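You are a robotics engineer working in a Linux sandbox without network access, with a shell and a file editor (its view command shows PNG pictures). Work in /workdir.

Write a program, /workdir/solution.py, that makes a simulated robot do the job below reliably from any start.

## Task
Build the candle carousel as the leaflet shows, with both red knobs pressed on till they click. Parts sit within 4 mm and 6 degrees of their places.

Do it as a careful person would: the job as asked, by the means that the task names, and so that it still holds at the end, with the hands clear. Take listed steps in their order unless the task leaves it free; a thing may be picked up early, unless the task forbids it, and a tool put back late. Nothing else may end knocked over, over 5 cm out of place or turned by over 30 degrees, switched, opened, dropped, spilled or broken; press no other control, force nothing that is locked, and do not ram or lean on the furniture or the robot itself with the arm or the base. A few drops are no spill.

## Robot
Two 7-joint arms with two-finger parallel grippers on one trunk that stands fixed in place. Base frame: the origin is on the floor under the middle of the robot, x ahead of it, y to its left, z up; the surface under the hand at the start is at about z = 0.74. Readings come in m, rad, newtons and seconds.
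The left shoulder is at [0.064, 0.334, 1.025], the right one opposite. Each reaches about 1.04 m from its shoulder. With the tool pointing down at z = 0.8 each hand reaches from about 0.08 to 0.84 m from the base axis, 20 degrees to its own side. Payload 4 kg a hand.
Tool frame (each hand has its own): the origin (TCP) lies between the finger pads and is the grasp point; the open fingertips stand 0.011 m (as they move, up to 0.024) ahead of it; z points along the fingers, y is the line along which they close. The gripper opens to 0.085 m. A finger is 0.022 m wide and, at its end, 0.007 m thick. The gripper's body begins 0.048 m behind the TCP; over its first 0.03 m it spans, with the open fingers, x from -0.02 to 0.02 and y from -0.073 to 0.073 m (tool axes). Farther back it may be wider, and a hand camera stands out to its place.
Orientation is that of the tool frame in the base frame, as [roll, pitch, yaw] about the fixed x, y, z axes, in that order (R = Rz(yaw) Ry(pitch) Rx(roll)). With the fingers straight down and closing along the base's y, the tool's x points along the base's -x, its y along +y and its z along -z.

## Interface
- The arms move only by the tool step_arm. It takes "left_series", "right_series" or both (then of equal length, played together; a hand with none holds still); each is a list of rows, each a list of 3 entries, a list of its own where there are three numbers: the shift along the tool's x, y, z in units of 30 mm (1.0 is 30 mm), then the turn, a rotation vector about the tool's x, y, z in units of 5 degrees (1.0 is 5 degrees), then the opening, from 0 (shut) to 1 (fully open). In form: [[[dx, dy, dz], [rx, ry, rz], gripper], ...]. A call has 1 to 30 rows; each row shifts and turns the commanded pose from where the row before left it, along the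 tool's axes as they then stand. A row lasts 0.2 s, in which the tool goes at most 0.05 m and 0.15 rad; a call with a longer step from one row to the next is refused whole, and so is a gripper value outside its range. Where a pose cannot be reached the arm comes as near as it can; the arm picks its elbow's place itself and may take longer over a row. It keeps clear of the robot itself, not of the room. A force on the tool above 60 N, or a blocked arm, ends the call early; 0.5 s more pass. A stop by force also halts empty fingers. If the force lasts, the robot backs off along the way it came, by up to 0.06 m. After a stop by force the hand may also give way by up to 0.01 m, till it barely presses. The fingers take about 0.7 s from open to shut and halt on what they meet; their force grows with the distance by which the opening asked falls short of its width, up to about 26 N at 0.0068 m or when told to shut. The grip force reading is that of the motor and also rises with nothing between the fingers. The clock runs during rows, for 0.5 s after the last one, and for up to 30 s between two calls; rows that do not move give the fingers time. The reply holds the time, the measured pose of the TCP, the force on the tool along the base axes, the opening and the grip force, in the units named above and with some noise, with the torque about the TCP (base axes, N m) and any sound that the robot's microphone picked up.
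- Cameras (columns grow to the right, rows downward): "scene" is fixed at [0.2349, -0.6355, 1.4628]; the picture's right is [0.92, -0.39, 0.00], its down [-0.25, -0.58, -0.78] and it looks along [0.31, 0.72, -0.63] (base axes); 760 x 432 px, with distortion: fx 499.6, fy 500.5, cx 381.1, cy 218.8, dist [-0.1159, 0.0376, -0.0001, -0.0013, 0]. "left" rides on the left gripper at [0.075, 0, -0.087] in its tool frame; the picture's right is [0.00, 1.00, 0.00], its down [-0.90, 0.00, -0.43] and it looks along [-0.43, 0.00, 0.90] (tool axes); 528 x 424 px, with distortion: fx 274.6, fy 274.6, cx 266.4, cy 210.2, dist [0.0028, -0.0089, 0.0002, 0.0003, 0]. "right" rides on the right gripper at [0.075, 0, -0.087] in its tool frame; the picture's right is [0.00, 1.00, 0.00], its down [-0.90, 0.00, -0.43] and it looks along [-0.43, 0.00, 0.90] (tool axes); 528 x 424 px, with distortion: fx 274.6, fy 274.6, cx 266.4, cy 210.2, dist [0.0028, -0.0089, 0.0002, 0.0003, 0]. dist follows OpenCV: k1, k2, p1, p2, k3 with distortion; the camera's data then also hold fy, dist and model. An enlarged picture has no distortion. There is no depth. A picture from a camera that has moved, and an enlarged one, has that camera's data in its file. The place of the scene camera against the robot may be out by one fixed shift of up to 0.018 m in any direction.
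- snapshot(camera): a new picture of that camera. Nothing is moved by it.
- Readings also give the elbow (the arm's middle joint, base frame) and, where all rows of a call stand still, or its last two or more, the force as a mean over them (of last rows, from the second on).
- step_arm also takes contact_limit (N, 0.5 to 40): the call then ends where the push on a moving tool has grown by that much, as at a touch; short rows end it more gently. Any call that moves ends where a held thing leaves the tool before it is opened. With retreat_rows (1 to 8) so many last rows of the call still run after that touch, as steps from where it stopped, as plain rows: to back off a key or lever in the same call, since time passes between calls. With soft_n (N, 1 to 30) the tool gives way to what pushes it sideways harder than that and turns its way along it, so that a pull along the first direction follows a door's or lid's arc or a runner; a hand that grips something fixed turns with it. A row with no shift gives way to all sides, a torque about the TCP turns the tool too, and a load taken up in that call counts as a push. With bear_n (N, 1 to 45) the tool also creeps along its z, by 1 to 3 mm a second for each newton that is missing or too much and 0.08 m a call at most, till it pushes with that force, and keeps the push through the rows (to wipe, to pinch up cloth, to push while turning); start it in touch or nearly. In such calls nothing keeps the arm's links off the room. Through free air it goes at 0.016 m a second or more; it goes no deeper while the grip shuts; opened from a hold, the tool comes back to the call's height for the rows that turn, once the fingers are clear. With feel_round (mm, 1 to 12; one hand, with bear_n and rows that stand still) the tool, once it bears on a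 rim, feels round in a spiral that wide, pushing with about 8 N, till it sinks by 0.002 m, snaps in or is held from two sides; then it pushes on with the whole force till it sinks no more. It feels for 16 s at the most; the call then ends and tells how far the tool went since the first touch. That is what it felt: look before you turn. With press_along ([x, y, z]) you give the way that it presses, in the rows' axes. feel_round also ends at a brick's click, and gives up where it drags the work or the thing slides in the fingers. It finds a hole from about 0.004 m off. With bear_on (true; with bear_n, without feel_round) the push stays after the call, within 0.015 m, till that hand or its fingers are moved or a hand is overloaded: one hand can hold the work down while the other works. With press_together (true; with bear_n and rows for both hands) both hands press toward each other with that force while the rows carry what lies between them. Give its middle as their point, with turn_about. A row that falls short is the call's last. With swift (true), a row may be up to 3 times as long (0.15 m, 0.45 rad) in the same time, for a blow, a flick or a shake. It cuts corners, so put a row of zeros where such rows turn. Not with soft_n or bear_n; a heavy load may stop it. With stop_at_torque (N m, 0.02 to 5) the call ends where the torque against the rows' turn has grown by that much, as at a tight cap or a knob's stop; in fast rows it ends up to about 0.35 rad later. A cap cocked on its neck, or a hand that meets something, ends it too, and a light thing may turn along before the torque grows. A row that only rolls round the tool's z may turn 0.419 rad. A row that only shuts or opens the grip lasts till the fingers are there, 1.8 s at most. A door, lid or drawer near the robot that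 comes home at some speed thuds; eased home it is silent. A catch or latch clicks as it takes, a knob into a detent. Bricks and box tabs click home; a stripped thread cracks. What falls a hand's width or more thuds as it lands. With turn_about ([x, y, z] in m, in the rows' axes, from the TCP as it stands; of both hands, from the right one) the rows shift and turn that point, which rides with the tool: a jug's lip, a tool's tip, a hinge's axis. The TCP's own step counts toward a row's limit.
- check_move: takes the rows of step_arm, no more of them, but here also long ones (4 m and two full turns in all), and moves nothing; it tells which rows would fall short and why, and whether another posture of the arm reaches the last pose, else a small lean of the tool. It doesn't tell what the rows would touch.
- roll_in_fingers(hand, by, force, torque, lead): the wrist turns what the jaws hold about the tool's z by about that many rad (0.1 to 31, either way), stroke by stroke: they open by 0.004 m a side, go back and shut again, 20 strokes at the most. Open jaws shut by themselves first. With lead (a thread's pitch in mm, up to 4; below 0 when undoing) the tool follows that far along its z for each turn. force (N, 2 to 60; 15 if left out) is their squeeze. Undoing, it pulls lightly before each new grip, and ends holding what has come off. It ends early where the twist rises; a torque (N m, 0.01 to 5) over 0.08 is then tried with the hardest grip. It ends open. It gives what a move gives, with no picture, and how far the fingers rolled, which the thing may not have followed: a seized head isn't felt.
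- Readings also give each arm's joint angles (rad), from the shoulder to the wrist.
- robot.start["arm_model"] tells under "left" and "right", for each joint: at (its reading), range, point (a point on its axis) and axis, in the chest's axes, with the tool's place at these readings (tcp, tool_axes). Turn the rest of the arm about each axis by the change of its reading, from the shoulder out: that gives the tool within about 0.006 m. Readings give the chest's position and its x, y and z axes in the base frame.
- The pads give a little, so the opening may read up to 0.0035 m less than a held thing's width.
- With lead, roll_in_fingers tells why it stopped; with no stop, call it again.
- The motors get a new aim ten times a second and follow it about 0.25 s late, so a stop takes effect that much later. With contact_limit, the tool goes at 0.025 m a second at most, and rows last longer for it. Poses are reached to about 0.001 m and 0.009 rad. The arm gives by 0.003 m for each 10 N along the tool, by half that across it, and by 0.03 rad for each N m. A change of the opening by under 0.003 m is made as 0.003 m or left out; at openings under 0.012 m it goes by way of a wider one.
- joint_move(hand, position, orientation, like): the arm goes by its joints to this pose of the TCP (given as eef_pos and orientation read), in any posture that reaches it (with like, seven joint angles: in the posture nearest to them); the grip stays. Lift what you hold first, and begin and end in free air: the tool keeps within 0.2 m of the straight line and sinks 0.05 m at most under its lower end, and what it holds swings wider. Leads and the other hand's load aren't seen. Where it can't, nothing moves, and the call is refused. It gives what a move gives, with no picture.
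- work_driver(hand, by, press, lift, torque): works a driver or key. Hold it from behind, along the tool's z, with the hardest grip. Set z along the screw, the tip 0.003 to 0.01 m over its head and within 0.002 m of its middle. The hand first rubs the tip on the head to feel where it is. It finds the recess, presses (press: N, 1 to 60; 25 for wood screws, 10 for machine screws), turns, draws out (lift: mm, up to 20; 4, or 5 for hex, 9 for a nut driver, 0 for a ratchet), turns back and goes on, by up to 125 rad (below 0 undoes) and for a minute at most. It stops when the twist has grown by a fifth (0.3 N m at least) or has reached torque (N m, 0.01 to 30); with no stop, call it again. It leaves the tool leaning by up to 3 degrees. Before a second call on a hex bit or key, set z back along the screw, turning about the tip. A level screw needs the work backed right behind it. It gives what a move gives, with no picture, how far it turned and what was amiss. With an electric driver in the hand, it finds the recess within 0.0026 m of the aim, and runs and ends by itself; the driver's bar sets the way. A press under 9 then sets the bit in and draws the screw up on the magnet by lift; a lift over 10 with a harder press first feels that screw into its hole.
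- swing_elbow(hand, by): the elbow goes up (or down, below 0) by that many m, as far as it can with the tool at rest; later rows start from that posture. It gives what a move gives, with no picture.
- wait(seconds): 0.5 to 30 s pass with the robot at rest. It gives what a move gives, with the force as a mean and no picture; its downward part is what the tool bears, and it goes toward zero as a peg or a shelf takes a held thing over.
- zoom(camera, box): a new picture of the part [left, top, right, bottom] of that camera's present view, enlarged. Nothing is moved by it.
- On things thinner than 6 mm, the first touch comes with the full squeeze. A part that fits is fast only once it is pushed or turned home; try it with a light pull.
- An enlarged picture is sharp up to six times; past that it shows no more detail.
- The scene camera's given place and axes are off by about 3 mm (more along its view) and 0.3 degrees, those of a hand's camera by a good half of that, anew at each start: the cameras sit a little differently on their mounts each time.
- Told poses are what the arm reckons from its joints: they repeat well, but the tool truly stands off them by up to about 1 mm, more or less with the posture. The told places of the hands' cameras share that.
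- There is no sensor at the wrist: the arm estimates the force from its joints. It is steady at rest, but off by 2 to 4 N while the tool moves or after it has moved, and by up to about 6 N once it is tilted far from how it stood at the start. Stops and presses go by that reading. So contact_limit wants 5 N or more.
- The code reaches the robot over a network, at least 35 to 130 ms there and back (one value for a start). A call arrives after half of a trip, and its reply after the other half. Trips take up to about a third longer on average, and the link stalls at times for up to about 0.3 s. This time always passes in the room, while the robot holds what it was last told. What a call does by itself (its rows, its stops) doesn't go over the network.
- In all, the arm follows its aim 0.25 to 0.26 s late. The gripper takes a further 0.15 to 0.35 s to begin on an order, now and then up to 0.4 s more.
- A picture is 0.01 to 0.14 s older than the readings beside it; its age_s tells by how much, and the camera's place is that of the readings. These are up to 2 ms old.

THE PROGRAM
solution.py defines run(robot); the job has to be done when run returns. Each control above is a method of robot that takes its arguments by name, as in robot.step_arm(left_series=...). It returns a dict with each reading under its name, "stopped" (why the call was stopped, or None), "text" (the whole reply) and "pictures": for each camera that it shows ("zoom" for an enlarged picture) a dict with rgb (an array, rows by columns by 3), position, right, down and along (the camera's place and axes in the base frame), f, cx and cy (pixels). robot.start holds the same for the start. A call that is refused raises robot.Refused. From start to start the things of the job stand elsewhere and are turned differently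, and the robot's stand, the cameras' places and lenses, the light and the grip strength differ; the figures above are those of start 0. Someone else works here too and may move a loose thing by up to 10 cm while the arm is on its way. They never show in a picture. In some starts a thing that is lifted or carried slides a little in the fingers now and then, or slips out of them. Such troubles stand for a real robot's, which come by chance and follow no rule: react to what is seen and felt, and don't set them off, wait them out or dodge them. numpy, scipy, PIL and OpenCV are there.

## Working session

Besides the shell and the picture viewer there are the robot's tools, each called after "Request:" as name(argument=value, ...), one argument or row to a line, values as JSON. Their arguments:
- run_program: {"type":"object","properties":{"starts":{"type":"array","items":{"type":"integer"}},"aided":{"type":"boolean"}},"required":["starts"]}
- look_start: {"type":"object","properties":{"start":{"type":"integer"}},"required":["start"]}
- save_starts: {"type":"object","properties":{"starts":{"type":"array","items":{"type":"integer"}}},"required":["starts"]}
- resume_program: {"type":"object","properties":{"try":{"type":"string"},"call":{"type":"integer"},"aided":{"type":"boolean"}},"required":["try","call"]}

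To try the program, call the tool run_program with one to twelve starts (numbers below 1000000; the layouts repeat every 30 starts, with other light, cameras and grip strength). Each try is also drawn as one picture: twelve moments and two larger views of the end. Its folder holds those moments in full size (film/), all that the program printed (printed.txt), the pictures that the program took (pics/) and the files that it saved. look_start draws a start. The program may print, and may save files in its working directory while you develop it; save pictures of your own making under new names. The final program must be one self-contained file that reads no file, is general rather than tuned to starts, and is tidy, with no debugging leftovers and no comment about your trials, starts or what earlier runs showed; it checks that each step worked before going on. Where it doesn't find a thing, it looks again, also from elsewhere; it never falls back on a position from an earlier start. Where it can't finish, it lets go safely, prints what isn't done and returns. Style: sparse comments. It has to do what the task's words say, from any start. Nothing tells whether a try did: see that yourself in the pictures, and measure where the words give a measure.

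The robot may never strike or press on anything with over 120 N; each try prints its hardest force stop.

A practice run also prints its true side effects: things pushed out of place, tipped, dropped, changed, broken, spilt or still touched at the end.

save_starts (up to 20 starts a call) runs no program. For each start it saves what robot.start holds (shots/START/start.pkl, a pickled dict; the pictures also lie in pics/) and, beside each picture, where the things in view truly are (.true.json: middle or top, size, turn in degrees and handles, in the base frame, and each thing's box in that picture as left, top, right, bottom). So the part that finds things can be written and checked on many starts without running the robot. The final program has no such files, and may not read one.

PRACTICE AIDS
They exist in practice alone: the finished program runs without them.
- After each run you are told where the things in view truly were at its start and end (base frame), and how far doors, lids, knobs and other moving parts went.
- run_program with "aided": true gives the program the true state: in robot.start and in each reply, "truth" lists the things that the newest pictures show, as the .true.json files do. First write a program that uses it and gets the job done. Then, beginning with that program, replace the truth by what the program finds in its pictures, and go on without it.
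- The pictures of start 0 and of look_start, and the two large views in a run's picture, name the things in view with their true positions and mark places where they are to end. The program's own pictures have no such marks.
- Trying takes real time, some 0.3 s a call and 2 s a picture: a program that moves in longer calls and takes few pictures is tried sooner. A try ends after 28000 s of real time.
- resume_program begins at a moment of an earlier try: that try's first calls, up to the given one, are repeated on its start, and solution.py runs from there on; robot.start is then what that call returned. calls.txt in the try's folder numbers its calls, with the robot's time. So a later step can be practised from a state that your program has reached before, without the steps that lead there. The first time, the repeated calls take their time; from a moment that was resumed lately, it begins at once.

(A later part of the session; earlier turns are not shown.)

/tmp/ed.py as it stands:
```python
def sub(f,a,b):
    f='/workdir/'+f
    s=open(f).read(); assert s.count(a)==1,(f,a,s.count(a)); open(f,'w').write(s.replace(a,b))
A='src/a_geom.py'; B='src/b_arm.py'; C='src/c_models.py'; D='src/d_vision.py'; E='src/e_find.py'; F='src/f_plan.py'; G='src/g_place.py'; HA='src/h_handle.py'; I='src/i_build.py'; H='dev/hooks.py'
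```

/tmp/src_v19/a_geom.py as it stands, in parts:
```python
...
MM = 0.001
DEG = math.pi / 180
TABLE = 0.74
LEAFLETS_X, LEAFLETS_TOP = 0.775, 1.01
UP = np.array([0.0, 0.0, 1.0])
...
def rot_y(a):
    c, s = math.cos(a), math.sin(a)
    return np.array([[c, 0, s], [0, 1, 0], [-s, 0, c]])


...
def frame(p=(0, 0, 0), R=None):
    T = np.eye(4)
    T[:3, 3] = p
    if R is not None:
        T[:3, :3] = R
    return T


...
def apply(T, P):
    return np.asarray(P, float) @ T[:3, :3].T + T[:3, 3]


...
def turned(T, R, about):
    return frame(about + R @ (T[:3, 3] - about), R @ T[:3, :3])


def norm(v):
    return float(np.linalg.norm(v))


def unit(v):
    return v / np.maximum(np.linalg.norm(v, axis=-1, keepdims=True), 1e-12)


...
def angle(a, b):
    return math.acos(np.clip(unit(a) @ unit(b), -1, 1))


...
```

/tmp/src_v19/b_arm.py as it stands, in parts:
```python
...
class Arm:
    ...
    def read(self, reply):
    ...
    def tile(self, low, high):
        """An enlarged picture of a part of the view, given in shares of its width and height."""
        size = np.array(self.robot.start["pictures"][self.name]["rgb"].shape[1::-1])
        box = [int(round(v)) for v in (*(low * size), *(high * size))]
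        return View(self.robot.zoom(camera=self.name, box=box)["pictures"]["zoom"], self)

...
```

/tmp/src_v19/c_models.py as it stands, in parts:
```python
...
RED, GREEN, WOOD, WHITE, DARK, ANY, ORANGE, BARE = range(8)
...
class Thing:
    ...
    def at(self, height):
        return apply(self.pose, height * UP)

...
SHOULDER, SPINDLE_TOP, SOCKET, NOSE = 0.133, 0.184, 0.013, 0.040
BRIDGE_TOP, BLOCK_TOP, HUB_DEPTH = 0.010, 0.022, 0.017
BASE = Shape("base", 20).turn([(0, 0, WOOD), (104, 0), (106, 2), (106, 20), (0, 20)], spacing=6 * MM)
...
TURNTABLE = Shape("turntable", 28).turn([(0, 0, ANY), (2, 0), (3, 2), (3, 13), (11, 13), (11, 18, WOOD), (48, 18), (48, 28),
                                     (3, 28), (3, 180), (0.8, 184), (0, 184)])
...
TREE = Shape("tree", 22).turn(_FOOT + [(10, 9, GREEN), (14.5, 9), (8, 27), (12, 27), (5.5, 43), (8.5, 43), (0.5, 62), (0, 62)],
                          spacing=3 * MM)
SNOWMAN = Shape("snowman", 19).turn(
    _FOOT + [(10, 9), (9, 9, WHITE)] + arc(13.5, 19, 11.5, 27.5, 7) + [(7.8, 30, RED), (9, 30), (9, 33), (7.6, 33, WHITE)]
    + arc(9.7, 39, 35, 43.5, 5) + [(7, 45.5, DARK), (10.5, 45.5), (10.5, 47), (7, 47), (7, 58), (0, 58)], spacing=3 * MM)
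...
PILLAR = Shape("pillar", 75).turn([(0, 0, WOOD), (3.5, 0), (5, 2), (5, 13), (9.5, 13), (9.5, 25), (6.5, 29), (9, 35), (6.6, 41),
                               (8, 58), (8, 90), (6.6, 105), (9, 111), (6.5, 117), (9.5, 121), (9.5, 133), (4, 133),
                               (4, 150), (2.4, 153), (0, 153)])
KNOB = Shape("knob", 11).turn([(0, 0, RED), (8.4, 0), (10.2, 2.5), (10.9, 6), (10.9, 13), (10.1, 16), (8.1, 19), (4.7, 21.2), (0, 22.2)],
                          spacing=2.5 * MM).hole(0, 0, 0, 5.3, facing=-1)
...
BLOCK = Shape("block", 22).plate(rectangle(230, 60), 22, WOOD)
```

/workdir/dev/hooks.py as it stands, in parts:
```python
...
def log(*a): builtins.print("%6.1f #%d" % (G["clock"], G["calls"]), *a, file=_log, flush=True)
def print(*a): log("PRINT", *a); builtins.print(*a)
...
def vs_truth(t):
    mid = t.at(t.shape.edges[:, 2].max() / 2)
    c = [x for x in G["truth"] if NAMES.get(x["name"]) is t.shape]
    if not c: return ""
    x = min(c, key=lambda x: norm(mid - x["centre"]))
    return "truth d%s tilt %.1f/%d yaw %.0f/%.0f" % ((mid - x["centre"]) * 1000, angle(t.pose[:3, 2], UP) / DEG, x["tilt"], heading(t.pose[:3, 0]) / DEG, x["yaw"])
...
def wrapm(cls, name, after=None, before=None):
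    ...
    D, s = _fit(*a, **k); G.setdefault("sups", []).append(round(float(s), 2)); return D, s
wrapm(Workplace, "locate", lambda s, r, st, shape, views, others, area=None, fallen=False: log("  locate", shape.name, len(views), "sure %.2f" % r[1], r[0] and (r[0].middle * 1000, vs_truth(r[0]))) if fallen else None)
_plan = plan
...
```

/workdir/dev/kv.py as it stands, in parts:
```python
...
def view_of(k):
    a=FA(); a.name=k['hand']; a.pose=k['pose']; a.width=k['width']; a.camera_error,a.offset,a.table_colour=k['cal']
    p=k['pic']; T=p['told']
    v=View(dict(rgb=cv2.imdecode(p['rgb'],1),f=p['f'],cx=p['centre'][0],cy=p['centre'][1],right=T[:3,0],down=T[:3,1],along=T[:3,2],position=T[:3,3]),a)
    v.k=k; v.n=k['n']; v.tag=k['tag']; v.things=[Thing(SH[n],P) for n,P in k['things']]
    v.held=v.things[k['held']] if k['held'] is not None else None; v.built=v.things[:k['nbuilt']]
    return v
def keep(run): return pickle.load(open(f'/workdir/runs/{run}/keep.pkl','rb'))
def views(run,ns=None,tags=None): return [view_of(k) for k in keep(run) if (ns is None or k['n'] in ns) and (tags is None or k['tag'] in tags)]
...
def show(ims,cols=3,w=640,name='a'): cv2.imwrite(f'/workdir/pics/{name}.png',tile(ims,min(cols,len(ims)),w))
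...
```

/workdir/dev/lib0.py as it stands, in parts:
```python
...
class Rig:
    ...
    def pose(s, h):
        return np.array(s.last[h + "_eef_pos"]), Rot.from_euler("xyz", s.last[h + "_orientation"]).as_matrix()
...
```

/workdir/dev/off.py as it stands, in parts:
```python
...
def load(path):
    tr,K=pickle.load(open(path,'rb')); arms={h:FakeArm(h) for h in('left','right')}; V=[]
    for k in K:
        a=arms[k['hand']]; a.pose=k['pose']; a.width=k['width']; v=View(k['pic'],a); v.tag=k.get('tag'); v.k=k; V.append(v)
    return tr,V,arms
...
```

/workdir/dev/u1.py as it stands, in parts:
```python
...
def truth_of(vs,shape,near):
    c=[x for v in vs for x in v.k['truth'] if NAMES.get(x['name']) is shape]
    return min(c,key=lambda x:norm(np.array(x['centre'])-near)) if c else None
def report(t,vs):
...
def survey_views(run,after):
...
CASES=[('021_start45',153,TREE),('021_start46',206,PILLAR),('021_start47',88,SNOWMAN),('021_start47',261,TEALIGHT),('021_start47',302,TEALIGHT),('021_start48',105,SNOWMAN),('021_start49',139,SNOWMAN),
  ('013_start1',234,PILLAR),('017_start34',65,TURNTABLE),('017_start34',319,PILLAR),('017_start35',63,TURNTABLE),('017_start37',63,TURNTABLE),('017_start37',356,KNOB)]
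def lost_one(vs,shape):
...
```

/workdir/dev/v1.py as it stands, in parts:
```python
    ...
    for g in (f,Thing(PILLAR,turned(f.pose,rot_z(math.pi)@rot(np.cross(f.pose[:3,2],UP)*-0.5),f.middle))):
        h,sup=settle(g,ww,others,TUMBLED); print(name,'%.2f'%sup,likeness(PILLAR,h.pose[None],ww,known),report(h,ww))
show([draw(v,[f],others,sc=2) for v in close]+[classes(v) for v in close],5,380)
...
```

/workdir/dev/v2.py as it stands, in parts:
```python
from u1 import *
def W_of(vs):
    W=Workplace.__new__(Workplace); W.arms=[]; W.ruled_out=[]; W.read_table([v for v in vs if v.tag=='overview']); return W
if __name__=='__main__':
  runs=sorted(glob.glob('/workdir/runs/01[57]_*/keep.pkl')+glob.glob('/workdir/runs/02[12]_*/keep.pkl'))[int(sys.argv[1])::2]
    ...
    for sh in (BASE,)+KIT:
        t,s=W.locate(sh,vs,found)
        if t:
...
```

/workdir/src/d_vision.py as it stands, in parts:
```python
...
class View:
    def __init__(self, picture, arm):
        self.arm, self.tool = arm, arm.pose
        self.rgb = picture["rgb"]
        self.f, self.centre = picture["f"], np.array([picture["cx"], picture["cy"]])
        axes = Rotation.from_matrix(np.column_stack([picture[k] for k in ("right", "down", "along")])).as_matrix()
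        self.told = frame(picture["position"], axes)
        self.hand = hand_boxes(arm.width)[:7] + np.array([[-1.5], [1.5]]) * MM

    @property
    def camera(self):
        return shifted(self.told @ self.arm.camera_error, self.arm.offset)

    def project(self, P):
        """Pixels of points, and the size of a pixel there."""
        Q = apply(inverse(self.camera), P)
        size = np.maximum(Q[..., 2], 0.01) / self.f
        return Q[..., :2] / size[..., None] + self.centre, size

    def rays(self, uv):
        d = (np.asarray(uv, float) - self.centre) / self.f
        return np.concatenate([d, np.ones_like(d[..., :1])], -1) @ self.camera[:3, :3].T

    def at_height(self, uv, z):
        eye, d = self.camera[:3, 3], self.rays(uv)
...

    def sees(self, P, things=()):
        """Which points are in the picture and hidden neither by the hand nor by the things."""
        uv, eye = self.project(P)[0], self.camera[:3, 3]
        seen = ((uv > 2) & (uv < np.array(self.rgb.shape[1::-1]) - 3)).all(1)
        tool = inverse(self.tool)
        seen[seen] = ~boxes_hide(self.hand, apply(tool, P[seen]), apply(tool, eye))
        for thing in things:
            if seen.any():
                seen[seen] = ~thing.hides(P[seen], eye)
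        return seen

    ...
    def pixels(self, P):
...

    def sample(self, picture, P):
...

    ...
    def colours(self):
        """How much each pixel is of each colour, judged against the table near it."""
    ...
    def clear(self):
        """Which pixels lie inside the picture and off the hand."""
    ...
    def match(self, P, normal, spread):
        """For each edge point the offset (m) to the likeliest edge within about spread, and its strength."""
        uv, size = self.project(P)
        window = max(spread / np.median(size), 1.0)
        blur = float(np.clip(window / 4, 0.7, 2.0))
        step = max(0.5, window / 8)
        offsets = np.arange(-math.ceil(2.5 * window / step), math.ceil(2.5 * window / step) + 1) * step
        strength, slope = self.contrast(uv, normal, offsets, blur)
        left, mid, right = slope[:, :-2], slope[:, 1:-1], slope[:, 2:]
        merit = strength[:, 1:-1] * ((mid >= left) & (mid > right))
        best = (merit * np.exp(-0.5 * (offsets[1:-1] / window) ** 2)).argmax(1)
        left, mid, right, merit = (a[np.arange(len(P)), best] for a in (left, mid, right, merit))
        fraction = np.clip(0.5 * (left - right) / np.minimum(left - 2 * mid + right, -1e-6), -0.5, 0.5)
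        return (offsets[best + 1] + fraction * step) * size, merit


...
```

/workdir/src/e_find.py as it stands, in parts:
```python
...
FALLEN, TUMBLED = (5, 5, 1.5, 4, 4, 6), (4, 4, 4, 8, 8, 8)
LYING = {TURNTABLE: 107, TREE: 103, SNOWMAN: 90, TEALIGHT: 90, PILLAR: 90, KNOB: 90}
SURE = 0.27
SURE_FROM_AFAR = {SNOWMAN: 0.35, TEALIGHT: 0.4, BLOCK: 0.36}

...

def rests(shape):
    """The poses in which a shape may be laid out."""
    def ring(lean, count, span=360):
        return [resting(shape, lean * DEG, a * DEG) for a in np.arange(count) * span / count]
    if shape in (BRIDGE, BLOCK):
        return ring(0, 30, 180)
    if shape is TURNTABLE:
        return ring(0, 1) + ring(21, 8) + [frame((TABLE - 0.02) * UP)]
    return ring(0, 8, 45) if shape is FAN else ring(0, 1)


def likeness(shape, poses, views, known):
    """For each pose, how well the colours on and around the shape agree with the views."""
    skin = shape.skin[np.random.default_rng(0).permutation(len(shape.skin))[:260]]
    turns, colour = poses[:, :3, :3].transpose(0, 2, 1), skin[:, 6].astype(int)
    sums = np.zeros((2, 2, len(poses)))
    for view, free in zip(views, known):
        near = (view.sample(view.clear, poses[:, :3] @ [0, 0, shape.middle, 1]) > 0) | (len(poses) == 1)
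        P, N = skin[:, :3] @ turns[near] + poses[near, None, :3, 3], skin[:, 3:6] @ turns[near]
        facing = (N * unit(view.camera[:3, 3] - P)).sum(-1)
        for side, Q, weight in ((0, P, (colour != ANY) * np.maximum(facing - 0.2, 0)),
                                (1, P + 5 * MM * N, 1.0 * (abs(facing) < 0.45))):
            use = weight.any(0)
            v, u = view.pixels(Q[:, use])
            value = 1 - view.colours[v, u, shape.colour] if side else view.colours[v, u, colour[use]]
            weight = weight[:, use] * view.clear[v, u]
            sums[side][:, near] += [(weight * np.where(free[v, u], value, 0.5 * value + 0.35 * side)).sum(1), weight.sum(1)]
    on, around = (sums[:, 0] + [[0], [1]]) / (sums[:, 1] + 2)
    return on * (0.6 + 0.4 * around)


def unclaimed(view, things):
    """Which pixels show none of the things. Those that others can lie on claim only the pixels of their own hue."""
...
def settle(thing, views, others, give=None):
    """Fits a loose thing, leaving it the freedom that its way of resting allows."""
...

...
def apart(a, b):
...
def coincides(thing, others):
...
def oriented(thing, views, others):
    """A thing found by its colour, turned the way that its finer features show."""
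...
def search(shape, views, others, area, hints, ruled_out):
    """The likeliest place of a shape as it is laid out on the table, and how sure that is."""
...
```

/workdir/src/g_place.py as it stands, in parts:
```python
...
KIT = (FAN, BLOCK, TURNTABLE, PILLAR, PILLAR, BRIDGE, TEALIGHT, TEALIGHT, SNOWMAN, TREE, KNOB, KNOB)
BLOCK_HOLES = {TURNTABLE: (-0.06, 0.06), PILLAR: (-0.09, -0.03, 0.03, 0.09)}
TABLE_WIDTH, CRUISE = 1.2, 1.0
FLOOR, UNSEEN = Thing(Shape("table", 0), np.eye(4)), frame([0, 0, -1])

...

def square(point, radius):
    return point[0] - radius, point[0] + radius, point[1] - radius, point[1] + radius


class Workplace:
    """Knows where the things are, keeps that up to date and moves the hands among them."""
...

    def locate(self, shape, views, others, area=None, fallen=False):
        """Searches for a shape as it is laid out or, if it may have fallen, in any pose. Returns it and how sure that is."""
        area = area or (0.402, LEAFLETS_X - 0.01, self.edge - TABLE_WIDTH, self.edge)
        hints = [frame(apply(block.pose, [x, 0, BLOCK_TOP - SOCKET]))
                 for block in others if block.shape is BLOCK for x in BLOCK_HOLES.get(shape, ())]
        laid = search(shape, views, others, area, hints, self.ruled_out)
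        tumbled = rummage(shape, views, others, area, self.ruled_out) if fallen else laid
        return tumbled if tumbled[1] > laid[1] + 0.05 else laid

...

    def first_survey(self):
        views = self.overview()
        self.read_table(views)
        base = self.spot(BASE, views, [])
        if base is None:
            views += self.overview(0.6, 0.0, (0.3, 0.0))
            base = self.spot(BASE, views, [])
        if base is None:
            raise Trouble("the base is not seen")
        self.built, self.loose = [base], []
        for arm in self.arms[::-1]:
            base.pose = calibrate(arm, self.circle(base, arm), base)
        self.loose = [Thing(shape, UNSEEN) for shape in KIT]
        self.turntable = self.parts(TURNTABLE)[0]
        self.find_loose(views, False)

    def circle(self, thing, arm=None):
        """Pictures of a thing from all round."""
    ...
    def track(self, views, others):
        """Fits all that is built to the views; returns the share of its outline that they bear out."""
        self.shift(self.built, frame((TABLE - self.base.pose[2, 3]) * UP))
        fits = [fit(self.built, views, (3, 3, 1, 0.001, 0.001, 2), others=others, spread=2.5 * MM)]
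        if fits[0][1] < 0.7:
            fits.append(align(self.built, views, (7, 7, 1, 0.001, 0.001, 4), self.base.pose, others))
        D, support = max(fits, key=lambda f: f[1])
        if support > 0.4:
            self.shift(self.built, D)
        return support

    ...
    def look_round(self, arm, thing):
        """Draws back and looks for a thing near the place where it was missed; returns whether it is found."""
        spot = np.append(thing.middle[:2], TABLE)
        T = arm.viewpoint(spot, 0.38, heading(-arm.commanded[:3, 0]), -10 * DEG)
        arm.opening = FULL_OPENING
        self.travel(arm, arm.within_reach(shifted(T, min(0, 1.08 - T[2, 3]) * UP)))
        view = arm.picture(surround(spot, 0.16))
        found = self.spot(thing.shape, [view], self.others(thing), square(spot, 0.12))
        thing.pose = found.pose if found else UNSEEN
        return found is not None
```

```bash
cd /workdir && PYTHONPATH=/tmp python3 - <<'E'
from ed import *
import re
s=open(E).read()
def cut(name):
    global s
    m=re.search(r'^def %s\(.*?(?=^def |\Z)'%name,s,re.S|re.M); s=s[:m.start()]+s[m.end():]
for n in ('likeness','votes','likeliest','search','tumble','rummage'): cut(n)
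s=s.rstrip('\n')+'''


class Search:
    """Looks for a shape on the table, which lies between two corners, among other things whose places are known."""

    def __init__(self, shape, views, others, corners, ruled_out):
        self.shape, self.views, self.others, self.corners, self.ruled_out = shape, views, others, corners, ruled_out
        self.sights = [(view, view.clear * self.on_table(view.ground), unclaimed(view, others)) for view in views]

    def on_table(self, P):
        return ((P[..., :2] > self.corners[0]) & (P[..., :2] < self.corners[1])).all(-1)

    def likeness(self, poses):
        """For each pose, how well the colours on and around the shape agree with the views."""
        shape = self.shape
        skin = shape.skin[np.random.default_rng(0).permutation(len(shape.skin))[:260]]
        turns, colour = poses[:, :3, :3].transpose(0, 2, 1), skin[:, 6].astype(int)
        sums = np.zeros((2, 2, len(poses)))
        for view, useful, free in self.sights:
            near = (view.sample(view.clear, poses[:, :3] @ [0, 0, shape.middle, 1]) > 0) | (len(poses) == 1)
            P, N = skin[:, :3] @ turns[near] + poses[near, None, :3, 3], skin[:, 3:6] @ turns[near]
            facing = (N * unit(view.camera[:3, 3] - P)).sum(-1)
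            for side, Q, weight in ((0, P, (colour != ANY) * np.maximum(facing - 0.2, 0)),
                                    (1, P + 5 * MM * N, 1.0 * (abs(facing) < 0.45))):
                use = weight.any(0)
                v, u = view.pixels(Q[:, use])
                value = 1 - view.colours[v, u, shape.colour] if side else view.colours[v, u, colour[use]]
                weight = weight[:, use] * useful[v, u]
                value = np.where(free[v, u], value, 0.5 * value + 0.35 * side)
                sums[side][:, near] += [(weight * value).sum(1), weight.sum(1)]
        on, around = (sums[:, 0] + [[0], [1]]) / (sums[:, 1] + 2)
        return on * (0.6 + 0.4 * around)

    def votes(self, colours, P, doubt):
        """For each point, the share of the views in which it shows one of the colours."""
        tinted = sum(view.sample(useful * free * np.float32(view.colours[..., colours]).max(-1), P)
                     for view, useful, free in self.sights)
        return tinted / (sum(view.sample(useful, P) for view, useful, _ in self.sights) + doubt)

    def likeliest(self, candidates, give=None):
        """Fits the best of the (score, pose) candidates; returns the surest of them and how sure it is (0 to 1)."""
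        best, tried = (None, 0.0), []
        for score, T in sorted(candidates, key=lambda candidate: -candidate[0]):
            thing = Thing(self.shape, T)
            if score < max(best[1], SURE) or (best[1] > 0.6 and not give) or len(tried) == 12:
                break
            if not any(apart(thing, other) < 0.015 and angle(T[:3, 2], other.pose[:3, 2]) < 0.2 for other in tried):
                tried.append(thing)
                found, support = settle(oriented(thing, self.views, self.others), self.views, self.others, give)
                sure = support * self.likeness(found.pose[None])[0] * self.on_table(found.middle)
                if sure > best[1] and not coincides(found, self.others + self.ruled_out):
                    best = found, sure
        return best

    def grid(self, step, centre, reach):
        low, high = np.maximum(self.corners[0], centre[:2] - reach), np.minimum(self.corners[1], centre[:2] + reach)
        return np.mgrid[low[0]:high[0]:step, low[1]:high[1]:step, 0:1].T[0]

    def laid_out(self, centre=UP, reach=math.inf):
        """The likeliest place of the shape as it is laid out, and how sure that is."""
        shape, seeds = self.shape, {}
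        grid = self.grid(7 * MM if shape in (BASE, BLOCK) else 4 * MM, centre, reach).reshape(-1, 3)
        candidates = [(1.0, frame(apply(block.pose, [x, 0, BLOCK_TOP - SOCKET])))
                      for block in self.others if block.shape is BLOCK for x in BLOCK_HOLES.get(shape, ())]
        for T in rests(shape):
            core = apply(T, shape.middle * UP)
            height = round(core[2], 3)
            if height not in seeds:
                seeds[height] = grid[self.votes(shape.colours, grid + height * UP, 0.3) > 0.3]
            poses = np.tile(T, (len(seeds[height]), 1, 1))
            poses[:, :2, 3] += (seeds[height] - core)[:, :2]
            scores = self.likeness(poses)
            for _ in range(min(10, len(poses))):
                T = poses[scores.argmax()]
                candidates.append((scores.max(), T))
                scores[np.linalg.norm(poses[:, :3, 3] - T[:3, 3], axis=1) < 0.015] = 0
        return self.likeliest(candidates)

    def tumble(self, seeds, weight):
        """Scores and poses, turned any way, in which the shape covers some of the seeds and matches the colours."""
        shape, random = self.shape, np.random.default_rng(0)
        skin = random.choice(shape.skin[shape.skin[:, 6] == shape.colour, :3], 1500)
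        turns = Rotation.from_quat(random.normal(size=(1500, 4)))
        middles = random.choice(seeds, 1500, p=weight / weight.sum()) + turns.apply(shape.middle * UP - skin)
        for scale in (1, 0.7, 0.5, 0.35, 0.25, 0.15, 0.1):
            poses = np.tile(np.eye(4), (len(middles), 1, 1))
            poses[:, :3, :3], poses[:, :3, 3] = turns.as_matrix(), middles - turns.apply(shape.middle * UP)
            sunk = TABLE - poses[:, 2, 3] - (poses[:, 2, :3] @ shape.edges[::7, :3].T).min(1)
            scores = self.likeness(poses) * expit((6 * MM - sunk) / (2 * MM))
            order = np.argsort(-scores)
            # The best pose of each direction is kept, so that a good one is not crowded out by its mirror image.
            best = order[np.sort(np.unique((poses[order, :3, 2] * 1.3).round(), axis=0, return_index=True)[1])[:12]]
            parents, spread = np.tile(best, 40), scale * (np.arange(40 * len(best)) >= len(best))[:, None]
            middles = middles[parents] + 9 * MM * spread * random.normal(size=(len(parents), 3))
            turns = Rotation.from_rotvec(20 * DEG * spread * random.normal(size=(len(parents), 3))) * turns[parents]
        return list(zip(scores[best], poses[best]))

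    def fallen(self, centre, reach, rounds):
        """The likeliest place of the shape if it may have fallen any way, also onto other things, and how sure that is."""
        seeds = self.grid(6 * MM, centre, reach)[:, :, None] + np.outer(TABLE + np.arange(6, 180, 6) * MM, UP)
        nearest = cKDTree(np.vstack([other.points for other in self.others])).query(seeds, distance_upper_bound=0.025)[0]
        propped = (nearest < 1) | (seeds[..., 2] < TABLE + 0.035)
        weight = propped * self.votes([self.shape.colour], seeds, 1.0) ** 3 + 1e-9
        for thing in (other for other in self.ruled_out if other.shape is self.shape):
            weight[np.linalg.norm(seeds - thing.middle, axis=-1) < 0.03] = 1e-9
        best = None, 0.0
        for _ in range(rounds):
            spot = seeds.reshape(-1, 3)[uniform_filter(weight, 3).argmax()]
            near = np.linalg.norm(seeds - spot, axis=-1) < 0.02 + self.shape.middle
            best = surest(best, self.likeliest(self.tumble(seeds[near], weight[near])[:6], TUMBLED))
            weight[near] = 1e-9
            if best[1] > 0.5:
                break
        return best

    def anyhow(self, lead=None):
        """The likeliest place of the shape in any pose, all over the table or close to a lead."""
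        if lead is None:
            laid, tumbled = self.laid_out(), self.fallen(UP, math.inf, 4)
        else:
            reversed_lead = lead.pose @ turned(np.eye(4), rot_y(math.pi), self.shape.middle * UP)
            laid = self.laid_out(lead.middle, 0.06)
            tumbled = surest(self.likeliest([(1.0, lead.pose), (1.0, reversed_lead)], TUMBLED), self.fallen(lead.middle, 0.06, 2))
        return tumbled if tumbled[1] > laid[1] + 0.05 else laid
'''
s=s.replace('''def rests(shape):''','''def surest(*findings):
    return max(findings, key=lambda finding: finding[1])


def rests(shape):''')
s=s.replace('''SURE = 0.27
''','''BLOCK_HOLES = {TURNTABLE: (-0.06, 0.06), PILLAR: (-0.09, -0.03, 0.03, 0.09)}
SURE = 0.27
''')
open(E,'w').write(s)
sub(G,'''BLOCK_HOLES = {TURNTABLE: (-0.06, 0.06), PILLAR: (-0.09, -0.03, 0.03, 0.09)}
''','')
sub(G,'''def square(point, radius):
    return point[0] - radius, point[0] + radius, point[1] - radius, point[1] + radius


''','')
g=open(G).read()
a=g.index('    def locate('); b=g.index('    def first_survey')
g=g[:a]+'''    def search(self, shape, views, others):
        corners = (TABLE_FRONT, self.edge - TABLE_WIDTH + 0.01), (LEAFLETS_X - 0.01, self.edge - 0.01)
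        return Search(shape, views, others, corners, self.ruled_out)

    def spot(self, shape, views, others, *near):
        found, sure = self.search(shape, views, others).laid_out(*near)
        return found if sure > SURE_FROM_AFAR.get(shape, SURE) else None

    def hunt(self, shape, views, others):
        """Follows a few leads to a part that may have fallen, and checks each from close by."""
        for _ in range(3):
            lead = self.search(shape, views, others).anyhow()[0]
            if lead is None:
                break
            found, sure = self.search(shape, views + self.circle(lead), others).anyhow(lead)
            if sure > SURE:
                return found
            self.ruled_out.append(lead)
        return None

'''+g[b:]
g=g.replace('square(spot, 0.12))','spot, 0.12)').replace('TABLE_WIDTH, CRUISE = 1.2, 1.0','TABLE_FRONT, TABLE_WIDTH, CRUISE = 0.4, 1.2, 1.0').replace('D, support = max(fits, key=lambda f: f[1])','D, support = surest(*fits)')
open(G,'w').write(g)
d=open(D).read()
a=d.index('    def rays('); b=d.index('    def sees(')
d=d[:a]+'''    @property
    def ground(self):
        """For each pixel, the point at the table's height that it looks at."""
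        uv = (np.dstack(np.meshgrid(*map(np.arange, self.rgb.shape[1::-1]))) - self.centre) / self.f
        eye, rays = self.camera[:3, 3], uv @ self.camera[:3, :2].T + self.camera[:3, 2]
        return eye + rays * (TABLE - eye[2]) / rays[..., 2:]

'''+d[b:]
open(D,'w').write(d)
E
grep -n "at_height\|rays(" src/*.py dev/hooks.py; sed -i 's/t,s=W.locate(sh,vs,found)/t,s=W.search(sh,vs,found).laid_out()/' dev/v2.py
cd dev; (OMP_NUM_THREADS=1 python3 v2.py 0 > /tmp/v2b0 2>&1 & OMP_NUM_THREADS=1 python3 v2.py 1 > /tmp/v2b1 2>&1; wait); cat /tmp/v2b0 /tmp/v2b1 | sort
```

```text
src/c_models.py:25:        rows = np.column_stack(np.broadcast_arrays(*P.T, *np.transpose(tangent), *np.transpose(before),
src/c_models.py:30:        self.skin = np.vstack([self.skin, np.column_stack(np.broadcast_arrays(*P.T, *np.transpose(normal), colour))])
015 30 bas 0.78 fan 0.68 blo 0.47 tur 0.60 pil 0.41 pil 0.40 bri 0.76 tea 0.79 tea 0.73 sno 0.50 tre 0.63 kno 0.80 kno 0.80 35s
015 31 bas 0.79 fan 0.70 blo 0.61 tur 0.74 pil 0.42 pil 0.41 bri 0.79 tea 0.74 tea 0.70 sno 0.49 tre 0.69 kno 0.66 kno 0.76 31s
015 32 bas 0.66 fan 0.62 blo 0.56 tur 0.71 pil 0.45 pil 0.33 bri 0.81 tea 0.74 tea 0.76 sno 0.54 tre 0.64 kno 0.83 kno 0.76 35s
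015 33 bas 0.77 fan 0.67 blo 0.43 tur 0.47 pil 0.45 pil 0.35 bri 0.81 tea 0.85 tea 0.72 sno 0.46 tre 0.65 kno 0.69 kno 0.81 31s
015 36 bas 0.73 fan 0.68 blo 0.52 tur 0.58 pil 0.35 pil 0.30 bri 0.76 tea 0.67 tea 0.75 sno 0.46 tre 0.51 kno 0.73 kno 0.56 43s
015 38 bas 0.76 fan 0.67 blo 0.58 tur 0.73 pil 0.45 pil 0.41 bri 0.80 tea 0.81 tea 0.75 sno 0.56 tre 0.57 kno 0.67 kno 0.86 33s
015 43 bas 0.76 fan 0.69 blo 0.56 tur 0.64 pil 0.40 pil 0.31 bri 0.75 tea 0.75 tea 0.71 sno 0.51 tre 0.66 kno 0.80 kno 0.80 34s
015 44 bas 0.76 fan 0.71 blo 0.54 tur 0.73 pil 0.44 pil 0.37 bri 0.81 tea 0.74 tea 0.68 sno 0.00! tre 0.70 kno 0.88 kno 0.93 35s
017 34 bas 0.78 fan 0.69 blo 0.70 tur 0.73 pil 0.51 pil 0.43 bri 0.80 tea 0.72 tea 0.79 sno 0.56 tre 0.62 kno 0.75 kno 0.74 29s
017 35 bas 0.78 fan 0.69 blo 0.66 tur 0.73 pil 0.39 pil 0.38 bri 0.74 tea 0.72 tea 0.68 sno 0.51 tre 0.57 kno 0.76 kno 0.84 32s
017 37 bas 0.76 fan 0.66 blo 0.67 tur 0.69 pil 0.39 pil 0.38 bri 0.80 tea 0.81 tea 0.71 sno 0.48 tre 0.69 kno 0.82 kno 0.83 31s
017 39 bas 0.78 fan 0.70 blo 0.48 tur 0.65 pil 0.40 pil 0.34 bri 0.75 tea 0.77 tea 0.61 sno 0.54 tre 0.68 kno 0.80 kno 0.57 32s
017 40 bas 0.75 fan 0.69 blo 0.42 tur 0.63 pil 0.48 pil 0.36 bri 0.73 tea 0.80 tea 0.66 sno 0.48 tre 0.70 kno 0.82 kno 0.81 32s
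017 41 bas 0.56 fan 0.65 blo 0.37 tur 0.41 pil 0.36 pil 0.27 bri 0.68 tea 0.65 tea 0.53 sno 0.41 tre 0.44 kno 0.73 kno 0.56 65s
021 45 bas 0.78 fan 0.67 blo 0.45 tur 0.63 pil 0.44 pil 0.39 bri 0.77 tea 0.82 tea 0.70 sno 0.54 tre 0.63 kno 0.86 kno 0.61 32s
021 46 bas 0.77 fan 0.60 blo 0.56 tur 0.75 pil 0.47 pil 0.39 bri 0.73 tea 0.73 tea 0.76 sno 0.54 tre 0.70 kno 0.70 kno 0.63 32s
021 47 bas 0.75 fan 0.68 blo 0.50 tur 0.71 pil 0.45 pil 0.34 bri 0.76 tea 0.69 tea 0.60 sno 0.54 tre 0.68 kno 0.76 kno 0.64 33s
021 48 bas 0.77 fan 0.68 blo 0.48 tur 0.48 pil 0.38 pil 0.29 bri 0.76 tea 0.70 tea 0.72 sno 0.49 tre 0.58 kno 0.67 kno 0.74 32s
021 49 bas 0.75 fan 0.71 blo 0.63 tur 0.73 pil 0.38 pil 0.37 bri 0.79 tea 0.75 tea 0.73 sno 0.52 tre 0.72 kno 0.71 kno 0.72 33s
022 45 bas 0.77 fan 0.66 blo 0.44 tur 0.62 pil 0.45 pil 0.39 bri 0.78 tea 0.82 tea 0.68 sno 0.54 tre 0.63 kno 0.60 kno 0.83 33s
022 47 bas 0.76 fan 0.70 blo 0.49 tur 0.69 pil 0.39 pil 0.29 bri 0.75 tea 0.68 tea 0.58 sno 0.57 tre 0.69 kno 0.75 kno 0.61 34s
022 60 bas 0.78 fan 0.71 blo 0.43 tur 0.59 pil 0.38 pil 0.35 bri 0.76 tea 0.71 tea 0.77 sno 0.47 tre 0.65 kno 0.75 kno 0.76 40s
```

```bash
cd /workdir/dev && cat > v3.py <<'E'
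from v2 import *
K=keep('015_start44'); vs=[view_of(k) for k in K[:8]]; W=W_of(vs); print(W.edge)
x=truth_of(vs,SNOWMAN,UP); print(x['centre'])
others=[t for t in view_of(K[20]).things if t.shape is not SNOWMAN]
S=W.search(SNOWMAN,vs,others); print(S.corners); f,s=S.laid_out(); print(s,report(f,vs))
T=frame([*x['centre'][:2],TABLE]); print(S.likeness(T[None]), S.votes(SNOWMAN.colours,T[None,:3,3]+0.019*UP,0.3))
show([v.rgb[...,::-1]*(0.4+0.6*u[...,None]) for v,u,f in S.sights],4,450)
E
OMP_NUM_THREADS=1 python3 v3.py
```

```text
0.6599999999999999
[0.393, -0.254, 0.769]
((0.4, np.float64(-0.53)), (0.765, np.float64(0.6499999999999999)))
0.0 none
[0.] [0.][ WARN:0@1.840] global loadsave.cpp:1063 imwrite_ Unsupported depth image for selected encoder is fallbacked to CV_8U.
```

View /workdir/pics/a.png

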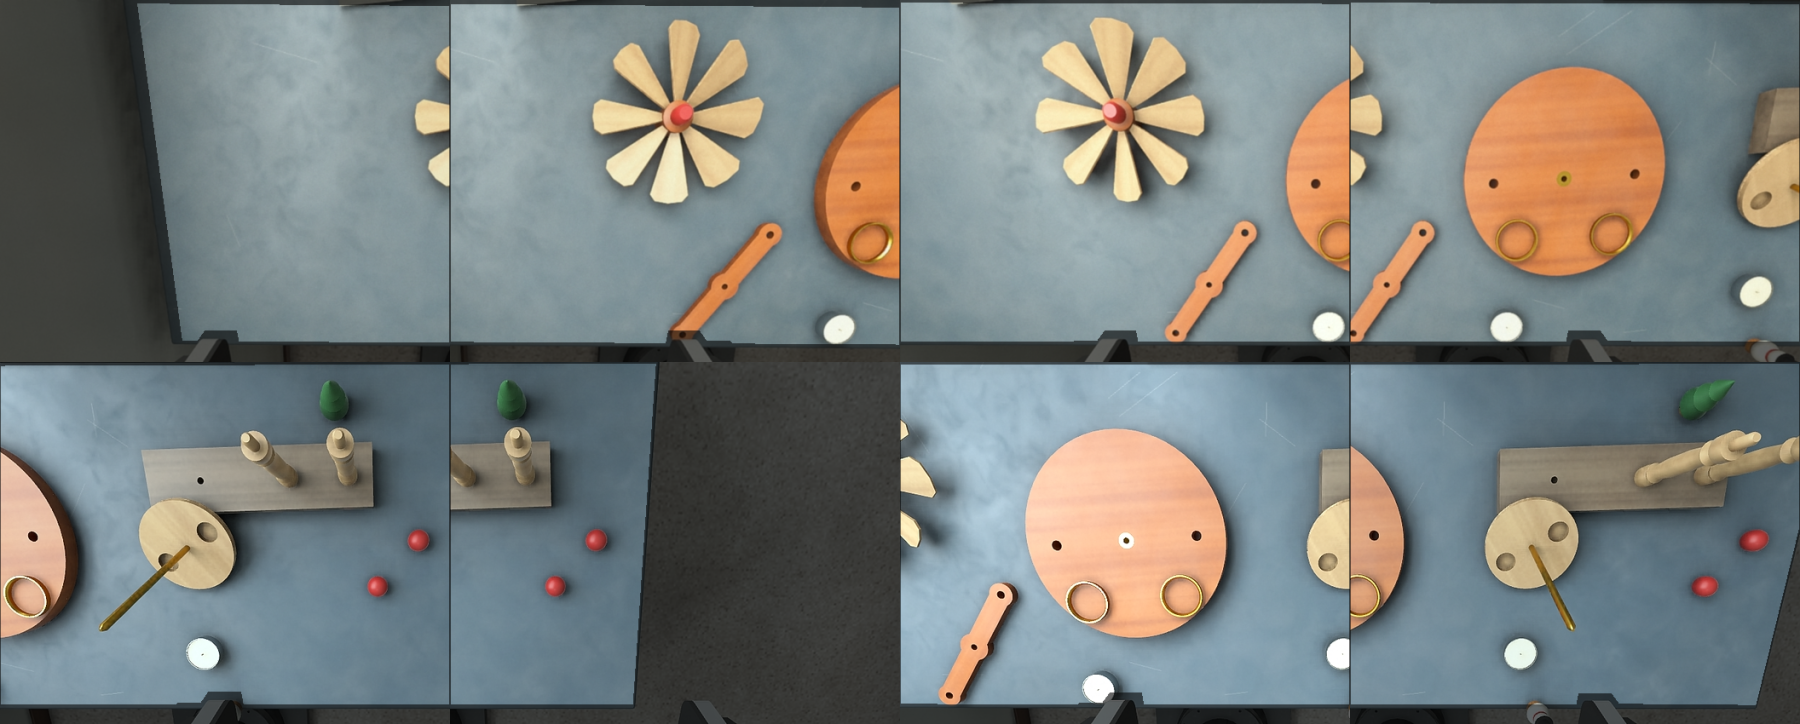

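```bash
cd /workdir/dev && cat > v4.py <<'E'
from v2 import *
import json
runs=sorted(glob.glob('/workdir/runs/01[57]_*/keep.pkl')+glob.glob('/workdir/runs/02[12]_*/keep.pkl'))
for f in runs:
    run=f.split('/')[3]; K=keep(run); vs=[view_of(k) for k in K[:8]]; 
    grid = np.mgrid[0.36:0.42:0.005, -0.4:0.55:0.01, TABLE:1].transpose(1, 2, 3, 0)[:, :, 0]
    shown = sum(view.sample(view.clear, grid).sum(1) for view in vs)
    bare = sum(view.sample(view.clear * view.colours[..., BARE], grid).sum(1) for view in vs)
    xs=[(round(x['centre'][0],3),x['name'][-8:]) for k in K[:8] for x in k['truth']]
    print(run,' '.join('%.1f'%(b/s) if s>20 else ' - ' for b,s in zip(bare,shown)),min(xs),min(x[0] for x in xs if x[1]==' leaflet') if any(x[1]==' leaflet' for x in xs) else '',max(x for x in xs if x[1]!=' leaflet'))
E
OMP_NUM_THREADS=1 python3 v4.py; python3 - <<'E'
import json,glob
for s in sorted(glob.glob('/workdir/shots/*'),key=lambda p:int(p.split('/')[-1]) if p.split('/')[-1].isdigit() else -1):
    T={}
    for f in glob.glob(s+'/**/*.true.json',recursive=True):
        d=json.load(open(f)); d=d if isinstance(d,list) else d.get('things',d)
        for x in d:
            c=x.get('centre') or x.get('middle'); 
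            if c: T[x['name'],round(c[1],3)]=c
    if T: print(s.split('/')[-1],min((c[0],k[0][-7:]) for k,c in T.items()),[(c[0]) for k,c in T.items() if 'box leaflet' in k[0]],end=' | ')
E
```

```text
015_start30  -   -   -  0.0 0.0 0.0 0.0 1.0 1.0 0.9 1.0 0.9 (0.437, 'tealight') 0.861 (0.706, 'l pillar')
015_start31  -   -  0.0 0.0 0.0 0.0 0.0 1.0 0.9 0.9 0.9 0.9 (0.423, 'tealight') 0.861 (0.689, 'l pillar')
015_start32  -   -   -  0.0 0.0 0.0 0.0 0.9 1.0 1.0 0.9 0.9 (0.423, 'all knob') 0.861 (0.656, 'l pillar')
015_start33  -   -   -  0.0 0.0 0.0 0.0 1.0 1.0 1.0 0.9 0.9 (0.44, 'fir tree') 0.861 (0.688, 'l pillar')
015_start36  -   -   -  0.0 0.0 0.0 0.0 1.0 1.0 1.0 1.0 0.9 (0.426, 'all knob') 0.861 (0.697, 'le block')
015_start38  -   -   -  0.0 0.0 0.0 0.2 0.9 0.9 0.9 0.9 0.9 (0.41, ' snowman') 0.861 (0.689, 'l pillar')
015_start43  -   -  0.0 0.0 0.0 0.0 0.0 1.0 0.9 0.9 0.9 0.9 (0.41, 'fir tree') 0.861 (0.657, 'l pillar')
015_start44  -   -   -  0.0 0.0 0.0 0.0 0.8 0.9 0.9 0.9 0.9 (0.393, ' snowman') 0.861 (0.724, 'fir tree')
017_start34  -   -   -  0.0 0.0 0.0 0.0 1.0 1.0 1.0 0.9 0.9 (0.425, 'all knob') 0.861 (0.687, 'le block')
017_start35  -   -   -  0.0 0.0 0.0 0.0 1.0 1.0 1.0 1.0 1.0 (0.443, ' snowman') 0.861 (0.702, 'le block')
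017_start37  -   -   -  0.0 0.0 0.0 0.0 0.9 1.0 0.9 0.9 0.9 (0.42, 'tealight') 0.861 (0.67, 'fir tree')
017_start39  -   -   -  0.0 0.0 0.0 0.0 1.0 1.0 1.0 1.0 1.0 (0.44, 'tealight') 0.861 (0.67, 'l pillar')
017_start40  -   -  0.0 0.0 0.0 0.0 0.2 1.0 1.0 1.0 1.0 0.9 (0.432, 'fir tree') 0.861 (0.67, 'l pillar')
017_start41  -   -   -  0.0 0.0 0.0 0.0 1.0 1.0 1.0 1.0 1.0 (0.466, 'fir tree') 0.861 (0.677, 'urntable')
021_start45  -   -   -  0.0 0.0 0.0 0.0 1.0 0.9 0.9 0.9 0.9 (0.44, 'tealight') 0.861 (0.696, 'le block')
021_start46  -   -  0.0 0.0 0.0 0.0 0.1 1.0 0.9 0.9 0.9 0.9 (0.412, 'all knob') 0.861 (0.692, 'l pillar')
021_start47  -   -   -  0.0 0.0 0.0 0.0 1.0 1.0 1.0 1.0 1.0 (0.444, 'fir tree') 0.861 (0.675, 'all knob')
021_start48  -   -   -  0.0 0.0 0.0 0.0 1.0 1.0 1.0 1.0 1.0 (0.438, ' snowman') 0.861 (0.654, 'urntable')
021_start49  -   -   -  0.0 0.0 0.0 0.0 1.0 1.0 0.9 0.9 0.9 (0.436, 'tealight') 0.861 (0.722, ' snowman')
022_start45  -   -   -  0.0 0.0 0.0 0.0 1.0 0.9 1.0 1.0 1.0 (0.44, 'tealight') 0.861 (0.696, 'le block')
022_start47  -   -   -  0.0 0.0 0.0 0.1 1.0 1.0 1.0 1.0 1.0 (0.444, 'fir tree') 0.861 (0.675, 'all knob')
022_start60  -   -   -  0.0 0.0 0.0 0.4 0.9 0.9 0.9 0.9 0.9 (0.437, 'tealight') 0.861 (0.706, 'l pillar')
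0 (0.437, 'ealight') [] | 1 (0.423, 'ealight') [] | 2 (0.423, 'll knob') [0.861] | 3 (0.44, 'ir tree') [] | 4 (0.425, 'll knob') [0.861] | 5 (0.443, 'snowman') [] | 6 (0.426, 'll knob') [] | 7 (0.42, 'ealight') [0.861] | 8 (0.41, 'snowman') [0.861] | 9 (0.44, 'ealight') [] | 10 (0.432, 'ir tree') [0.861] | 11 (0.466, 'ir tree') [] | 12 (0.439, 'ealight') [] | 13 (0.41, 'ir tree') [0.861] | 14 (0.393, 'snowman') [0.861] | 15 (0.441, 'ealight') [0.861] | 16 (0.412, 'll knob') [] | 17 (0.444, 'ir tree') [] | 18 (0.438, 'snowman') [] | 19 (0.436, 'ealight') [] | 
```

```bash
cd /workdir && PYTHONPATH=/tmp python3 - <<'E'
from ed import *
sub(E,'''        self.sights = [(view, view.clear * self.on_table(view.ground), unclaimed(view, others)) for view in views]

    def on_table(self, P):
        return ((P[..., :2] > self.corners[0]) & (P[..., :2] < self.corners[1])).all(-1)
''','''        self.free = [unclaimed(view, others) for view in views]

    def on_table(self, P, inset=0.0):
        return ((P[..., :2] - inset > self.corners[0]) & (P[..., :2] + inset < self.corners[1])).all(-1)
''')
sub(E,'''        for view, useful, free in self.sights:
            near''','''        for view, free in zip(self.views, self.free):
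            near''')
sub(E,'''weight[:, use] * useful[v, u]''','''weight[:, use] * view.clear[v, u]''')
sub(E,'''    def votes(self, colours, P, doubt):
        """For each point, the share of the views in which it shows one of the colours."""
        tinted = sum(view.sample(useful * free * np.float32(view.colours[..., colours]).max(-1), P)
                     for view, useful, free in self.sights)
        return tinted / (sum(view.sample(useful, P) for view, useful, _ in self.sights) + doubt)
''','''    def votes(self, colours, P, masks, doubt):
        """For each point, the share of the views in which it shows one of the colours within the mask."""
        tinted = sum(view.sample(view.clear * mask * np.float32(view.colours[..., colours]).max(-1), P)
                     for view, mask in zip(self.views, masks))
        return tinted / (sum(view.sample(view.clear, P) for view in self.views) + doubt)
''')
sub(E,'''self.votes(shape.colours, grid + height * UP, 0.3)''','''self.votes(shape.colours, grid + height * UP, self.free, 0.3)''')
sub(E,'''        weight = propped * self.votes([self.shape.colour], seeds, 1.0) ** 3 + 1e-9
''','''        masks = [free & self.on_table(view.ground, 0.012) for view, free in zip(self.views, self.free)]
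        weight = propped * self.votes([self.shape.colour], seeds, masks, 1.0) ** 3 + 1e-9
''')
sub(E,'''        low, high = np.maximum(self.corners[0], centre[:2] - reach), np.minimum(self.corners[1], centre[:2] + reach)
''','''        low, high = np.maximum(self.corners[0] + 0.015, centre[:2] - reach), np.minimum(self.corners[1], centre[:2] + reach)
''')
sub(G,'''        corners = (TABLE_FRONT, self.edge - TABLE_WIDTH + 0.01), (LEAFLETS_X - 0.01, self.edge - 0.01)
''','''        corners = np.array([[TABLE_FRONT, self.edge - TABLE_WIDTH], [LEAFLETS_X - 0.01, self.edge]])
''')
sub(G,'''TABLE_FRONT, TABLE_WIDTH, CRUISE = 0.4,''','''TABLE_FRONT, TABLE_WIDTH, CRUISE = 0.385,''')
sub(H,'''wrapm(Workplace, "locate", lambda s, r, st, shape, views, others, area=None, fallen=False: log("  locate", shape.name, len(views), "sure %.2f" % r[1], r[0] and (r[0].middle * 1000, vs_truth(r[0]))) if fallen else None)''',
'''wrapm(Search, "anyhow", lambda s, r, st, lead=None: log("  locate", s.shape.name, len(s.views), "sure %.2f" % r[1], r[0] and (r[0].middle * 1000, vs_truth(r[0]))))''')
E
cd dev; cat > v5.py <<'E'
from v2 import *
CASES+=[('022_start45',156,TREE),('022_start45',344,PILLAR),('022_start47',94,SNOWMAN),('022_start60',70,TURNTABLE),('022_start60',203,SNOWMAN),('022_start60',469,KNOB)]
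if __name__=='__main__':
  for i,(run,after,shape) in enumerate(CASES):
    if str(i) not in sys.argv[1].split(','): continue
    K=[k for k in keep(run) if k['n']>after]; vs=survey_views(run,after)[:13]
    c=[t for t in vs[-1].things[len(vs[-1].built):] if t.shape is shape]; un=[t for t in c if t.pose[2,3]<0]
    t=un[0] if un else lost_one(vs,shape); others=[o for o in vs[-1].things if o is not t]; del K
    W=W_of(vs); t0=time.time(); f,s=W.search(shape,vs,others).anyhow(); t1=time.time()
    print(i,run,shape.name,len(vs),'%.2f'%s,report(f,vs),'%.0fs'%(t1-t0),flush=True)
    if f: f,s=W.search(shape,vs,others).anyhow(f); print('      again %.2f'%s,report(f,vs),'%.0fs'%(time.time()-t1),flush=True)
E
(OMP_NUM_THREADS=1 python3 v5.py 0,1,2,3,4,5,6,7,8,9 > /tmp/v5a 2>&1 & OMP_NUM_THREADS=1 python3 v5.py 10,11,12,13,14,15,16,17,18 > /tmp/v5b 2>&1; wait); cat /tmp/v5a /tmp/v5b
```

```text
0 021_start45 tree 13 0.42 [476. 148. 760.] lean 130 az -160 | err [ 0.8  0.1 -0. ] tilt 129 15s
      again 0.43 [476. 148. 760.] lean 130 az -160 | err [ 0.8  0.1 -0. ] tilt 129 10s
1 021_start46 pillar 13 0.44 [582.   9. 774.] lean 95 az -134 | err [ 0.  -0.4 -0.5] tilt 95 42s
      again 0.45 [582.   9. 774.] lean 95 az -134 | err [ 0.  -0.4 -0.5] tilt 95 30s
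2 021_start47 snowman 13 0.57 [476. 139. 751.] lean 94 az 56 | err [-0.3  2.2 -0.8] tilt 95 11s
      again 0.59 [476. 139. 751.] lean 94 az 56 | err [-0.3  2.2 -0.8] tilt 95 5s
3 021_start47 tealight 13 0.71 [577.  16. 768.] lean 1 az 151 | err [-0.2  1.1 -0.2] tilt 0 9s
      again 0.72 [577.  16. 768.] lean 1 az 148 | err [-0.2  1.1 -0.2] tilt 0 7s
4 021_start47 tealight 13 0.59 [523. 105. 757.] lean 46 az 166 | err [ 1.   1.4 -0.8] tilt 43 8s
      again 0.58 [523. 105. 757.] lean 46 az 166 | err [ 1.   1.4 -0.9] tilt 43 13s
5 021_start48 snowman 13 0.48 [638. -47. 772.] lean 95 az 29 | err [ 0.3  1.6 -0.2] tilt 95 28s
      again 0.48 [638. -47. 772.] lean 95 az 29 | err [ 0.3  1.6 -0.2] tilt 95 16s
6 021_start49 snowman 13 0.54 [557.  65. 774.] lean 82 az 51 | err [ 1.1  0.3 -0. ] tilt 82 16s
      again 0.54 [557.  65. 774.] lean 82 az 51 | err [ 1.1  0.3 -0. ] tilt 82 12s
7 013_start1 pillar 8 0.80 [ 506. -304.  748.] lean 91 az 173 | err [ 1.2  0.2 -1.5] tilt 90 6s
      again 0.80 [ 506. -304.  748.] lean 91 az 173 | err [ 1.2  0.2 -1.5] tilt 90 4s
8 017_start34 turntable 8 0.76 [ 414. -126.  826.] lean 21 az 115 | err [ 0.4  2.7 -1.2] tilt 21 8s
      again 0.76 [ 414. -126.  826.] lean 21 az 115 | err [ 0.4  2.7 -1.2] tilt 21 9s
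9 017_start34 pillar 8 0.34 [ 419. -332.  780.] lean 123 az 36 | err [ -9.  -13.5  31.6] tilt 91 17s
      again 0.46 [ 412. -323.  752.] lean 82 az -157 | err [-16.1  -5.2   4.3] tilt 91 9s
10 017_start35 turntable 8 0.60 [609. -59. 839.] lean 0 az -27 | err [ 1.6  4.7 -1.4] tilt 0 12s
      again 0.60 [609. -59. 839.] lean 0 az -27 | err [ 1.6  4.7 -1.4] tilt 0 12s
11 017_start37 turntable 8 0.71 [ 649. -518.  832.] lean 2 az 125 | err [ 1.3  1.  -0.2] tilt 0 9s
      again 0.71 [ 649. -518.  832.] lean 2 az 126 | err [ 1.4  0.9 -0.3] tilt 0 10s
12 017_start37 knob 8 0.80 [ 508. -438.  751.] lean 0 az 144 | err [ 0.9 -0.6 -0.4] tilt 79 4s
      again 0.78 [ 508. -438.  751.] lean 0 az 42 | err [ 0.9 -0.6 -0.4] tilt 79 3s
13 022_start45 tree 13 0.64 [541. 146. 775.] lean 88 az 84 | err [ 0.4  0.8 -0.3] tilt 89 12s
      again 0.64 [541. 146. 775.] lean 88 az 84 | err [ 0.4  0.8 -0.3] tilt 89 12s
14 022_start45 pillar 13 0.54 [560. 292. 763.] lean 104 az 94 | err [ 0.9  0.3 -0.3] tilt 104 19s
      again 0.54 [560. 292. 763.] lean 104 az 94 | err [ 0.9  0.3 -0.3] tilt 104 17s
15 022_start47 snowman 13 0.31 [595.  74. 804.] lean 0 az 132 | err [0.4 1.2 0.3] tilt 0 21s
      again 0.32 [595.  74. 804.] lean 0 az 134 | err [0.4 1.2 0.3] tilt 0 10s
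16 022_start60 turntable 13 0.46 [651. 208. 847.] lean 21 az 57 | err [-2.4  1.1 -0.1] tilt 21 95s
      again 0.46 [651. 208. 847.] lean 21 az 57 | err [-2.4  1.1 -0.1] tilt 21 68s
17 022_start60 snowman 13 0.46 [572.  39. 769.] lean 0 az -115 | err [-2.   0.3 -0. ] tilt 0 11s
      again 0.46 [572.  39. 769.] lean 0 az -53 | err [-2.   0.3  0. ] tilt 0 9s
18 022_start60 knob 13 0.41 [615. 252. 772.] lean 42 az -156 | err [-4.   0.4  1.5] tilt 108 14s
      again 0.41 [615. 252. 772.] lean 43 az -156 | err [-4.   0.4  1.6] tilt 108 11s
```

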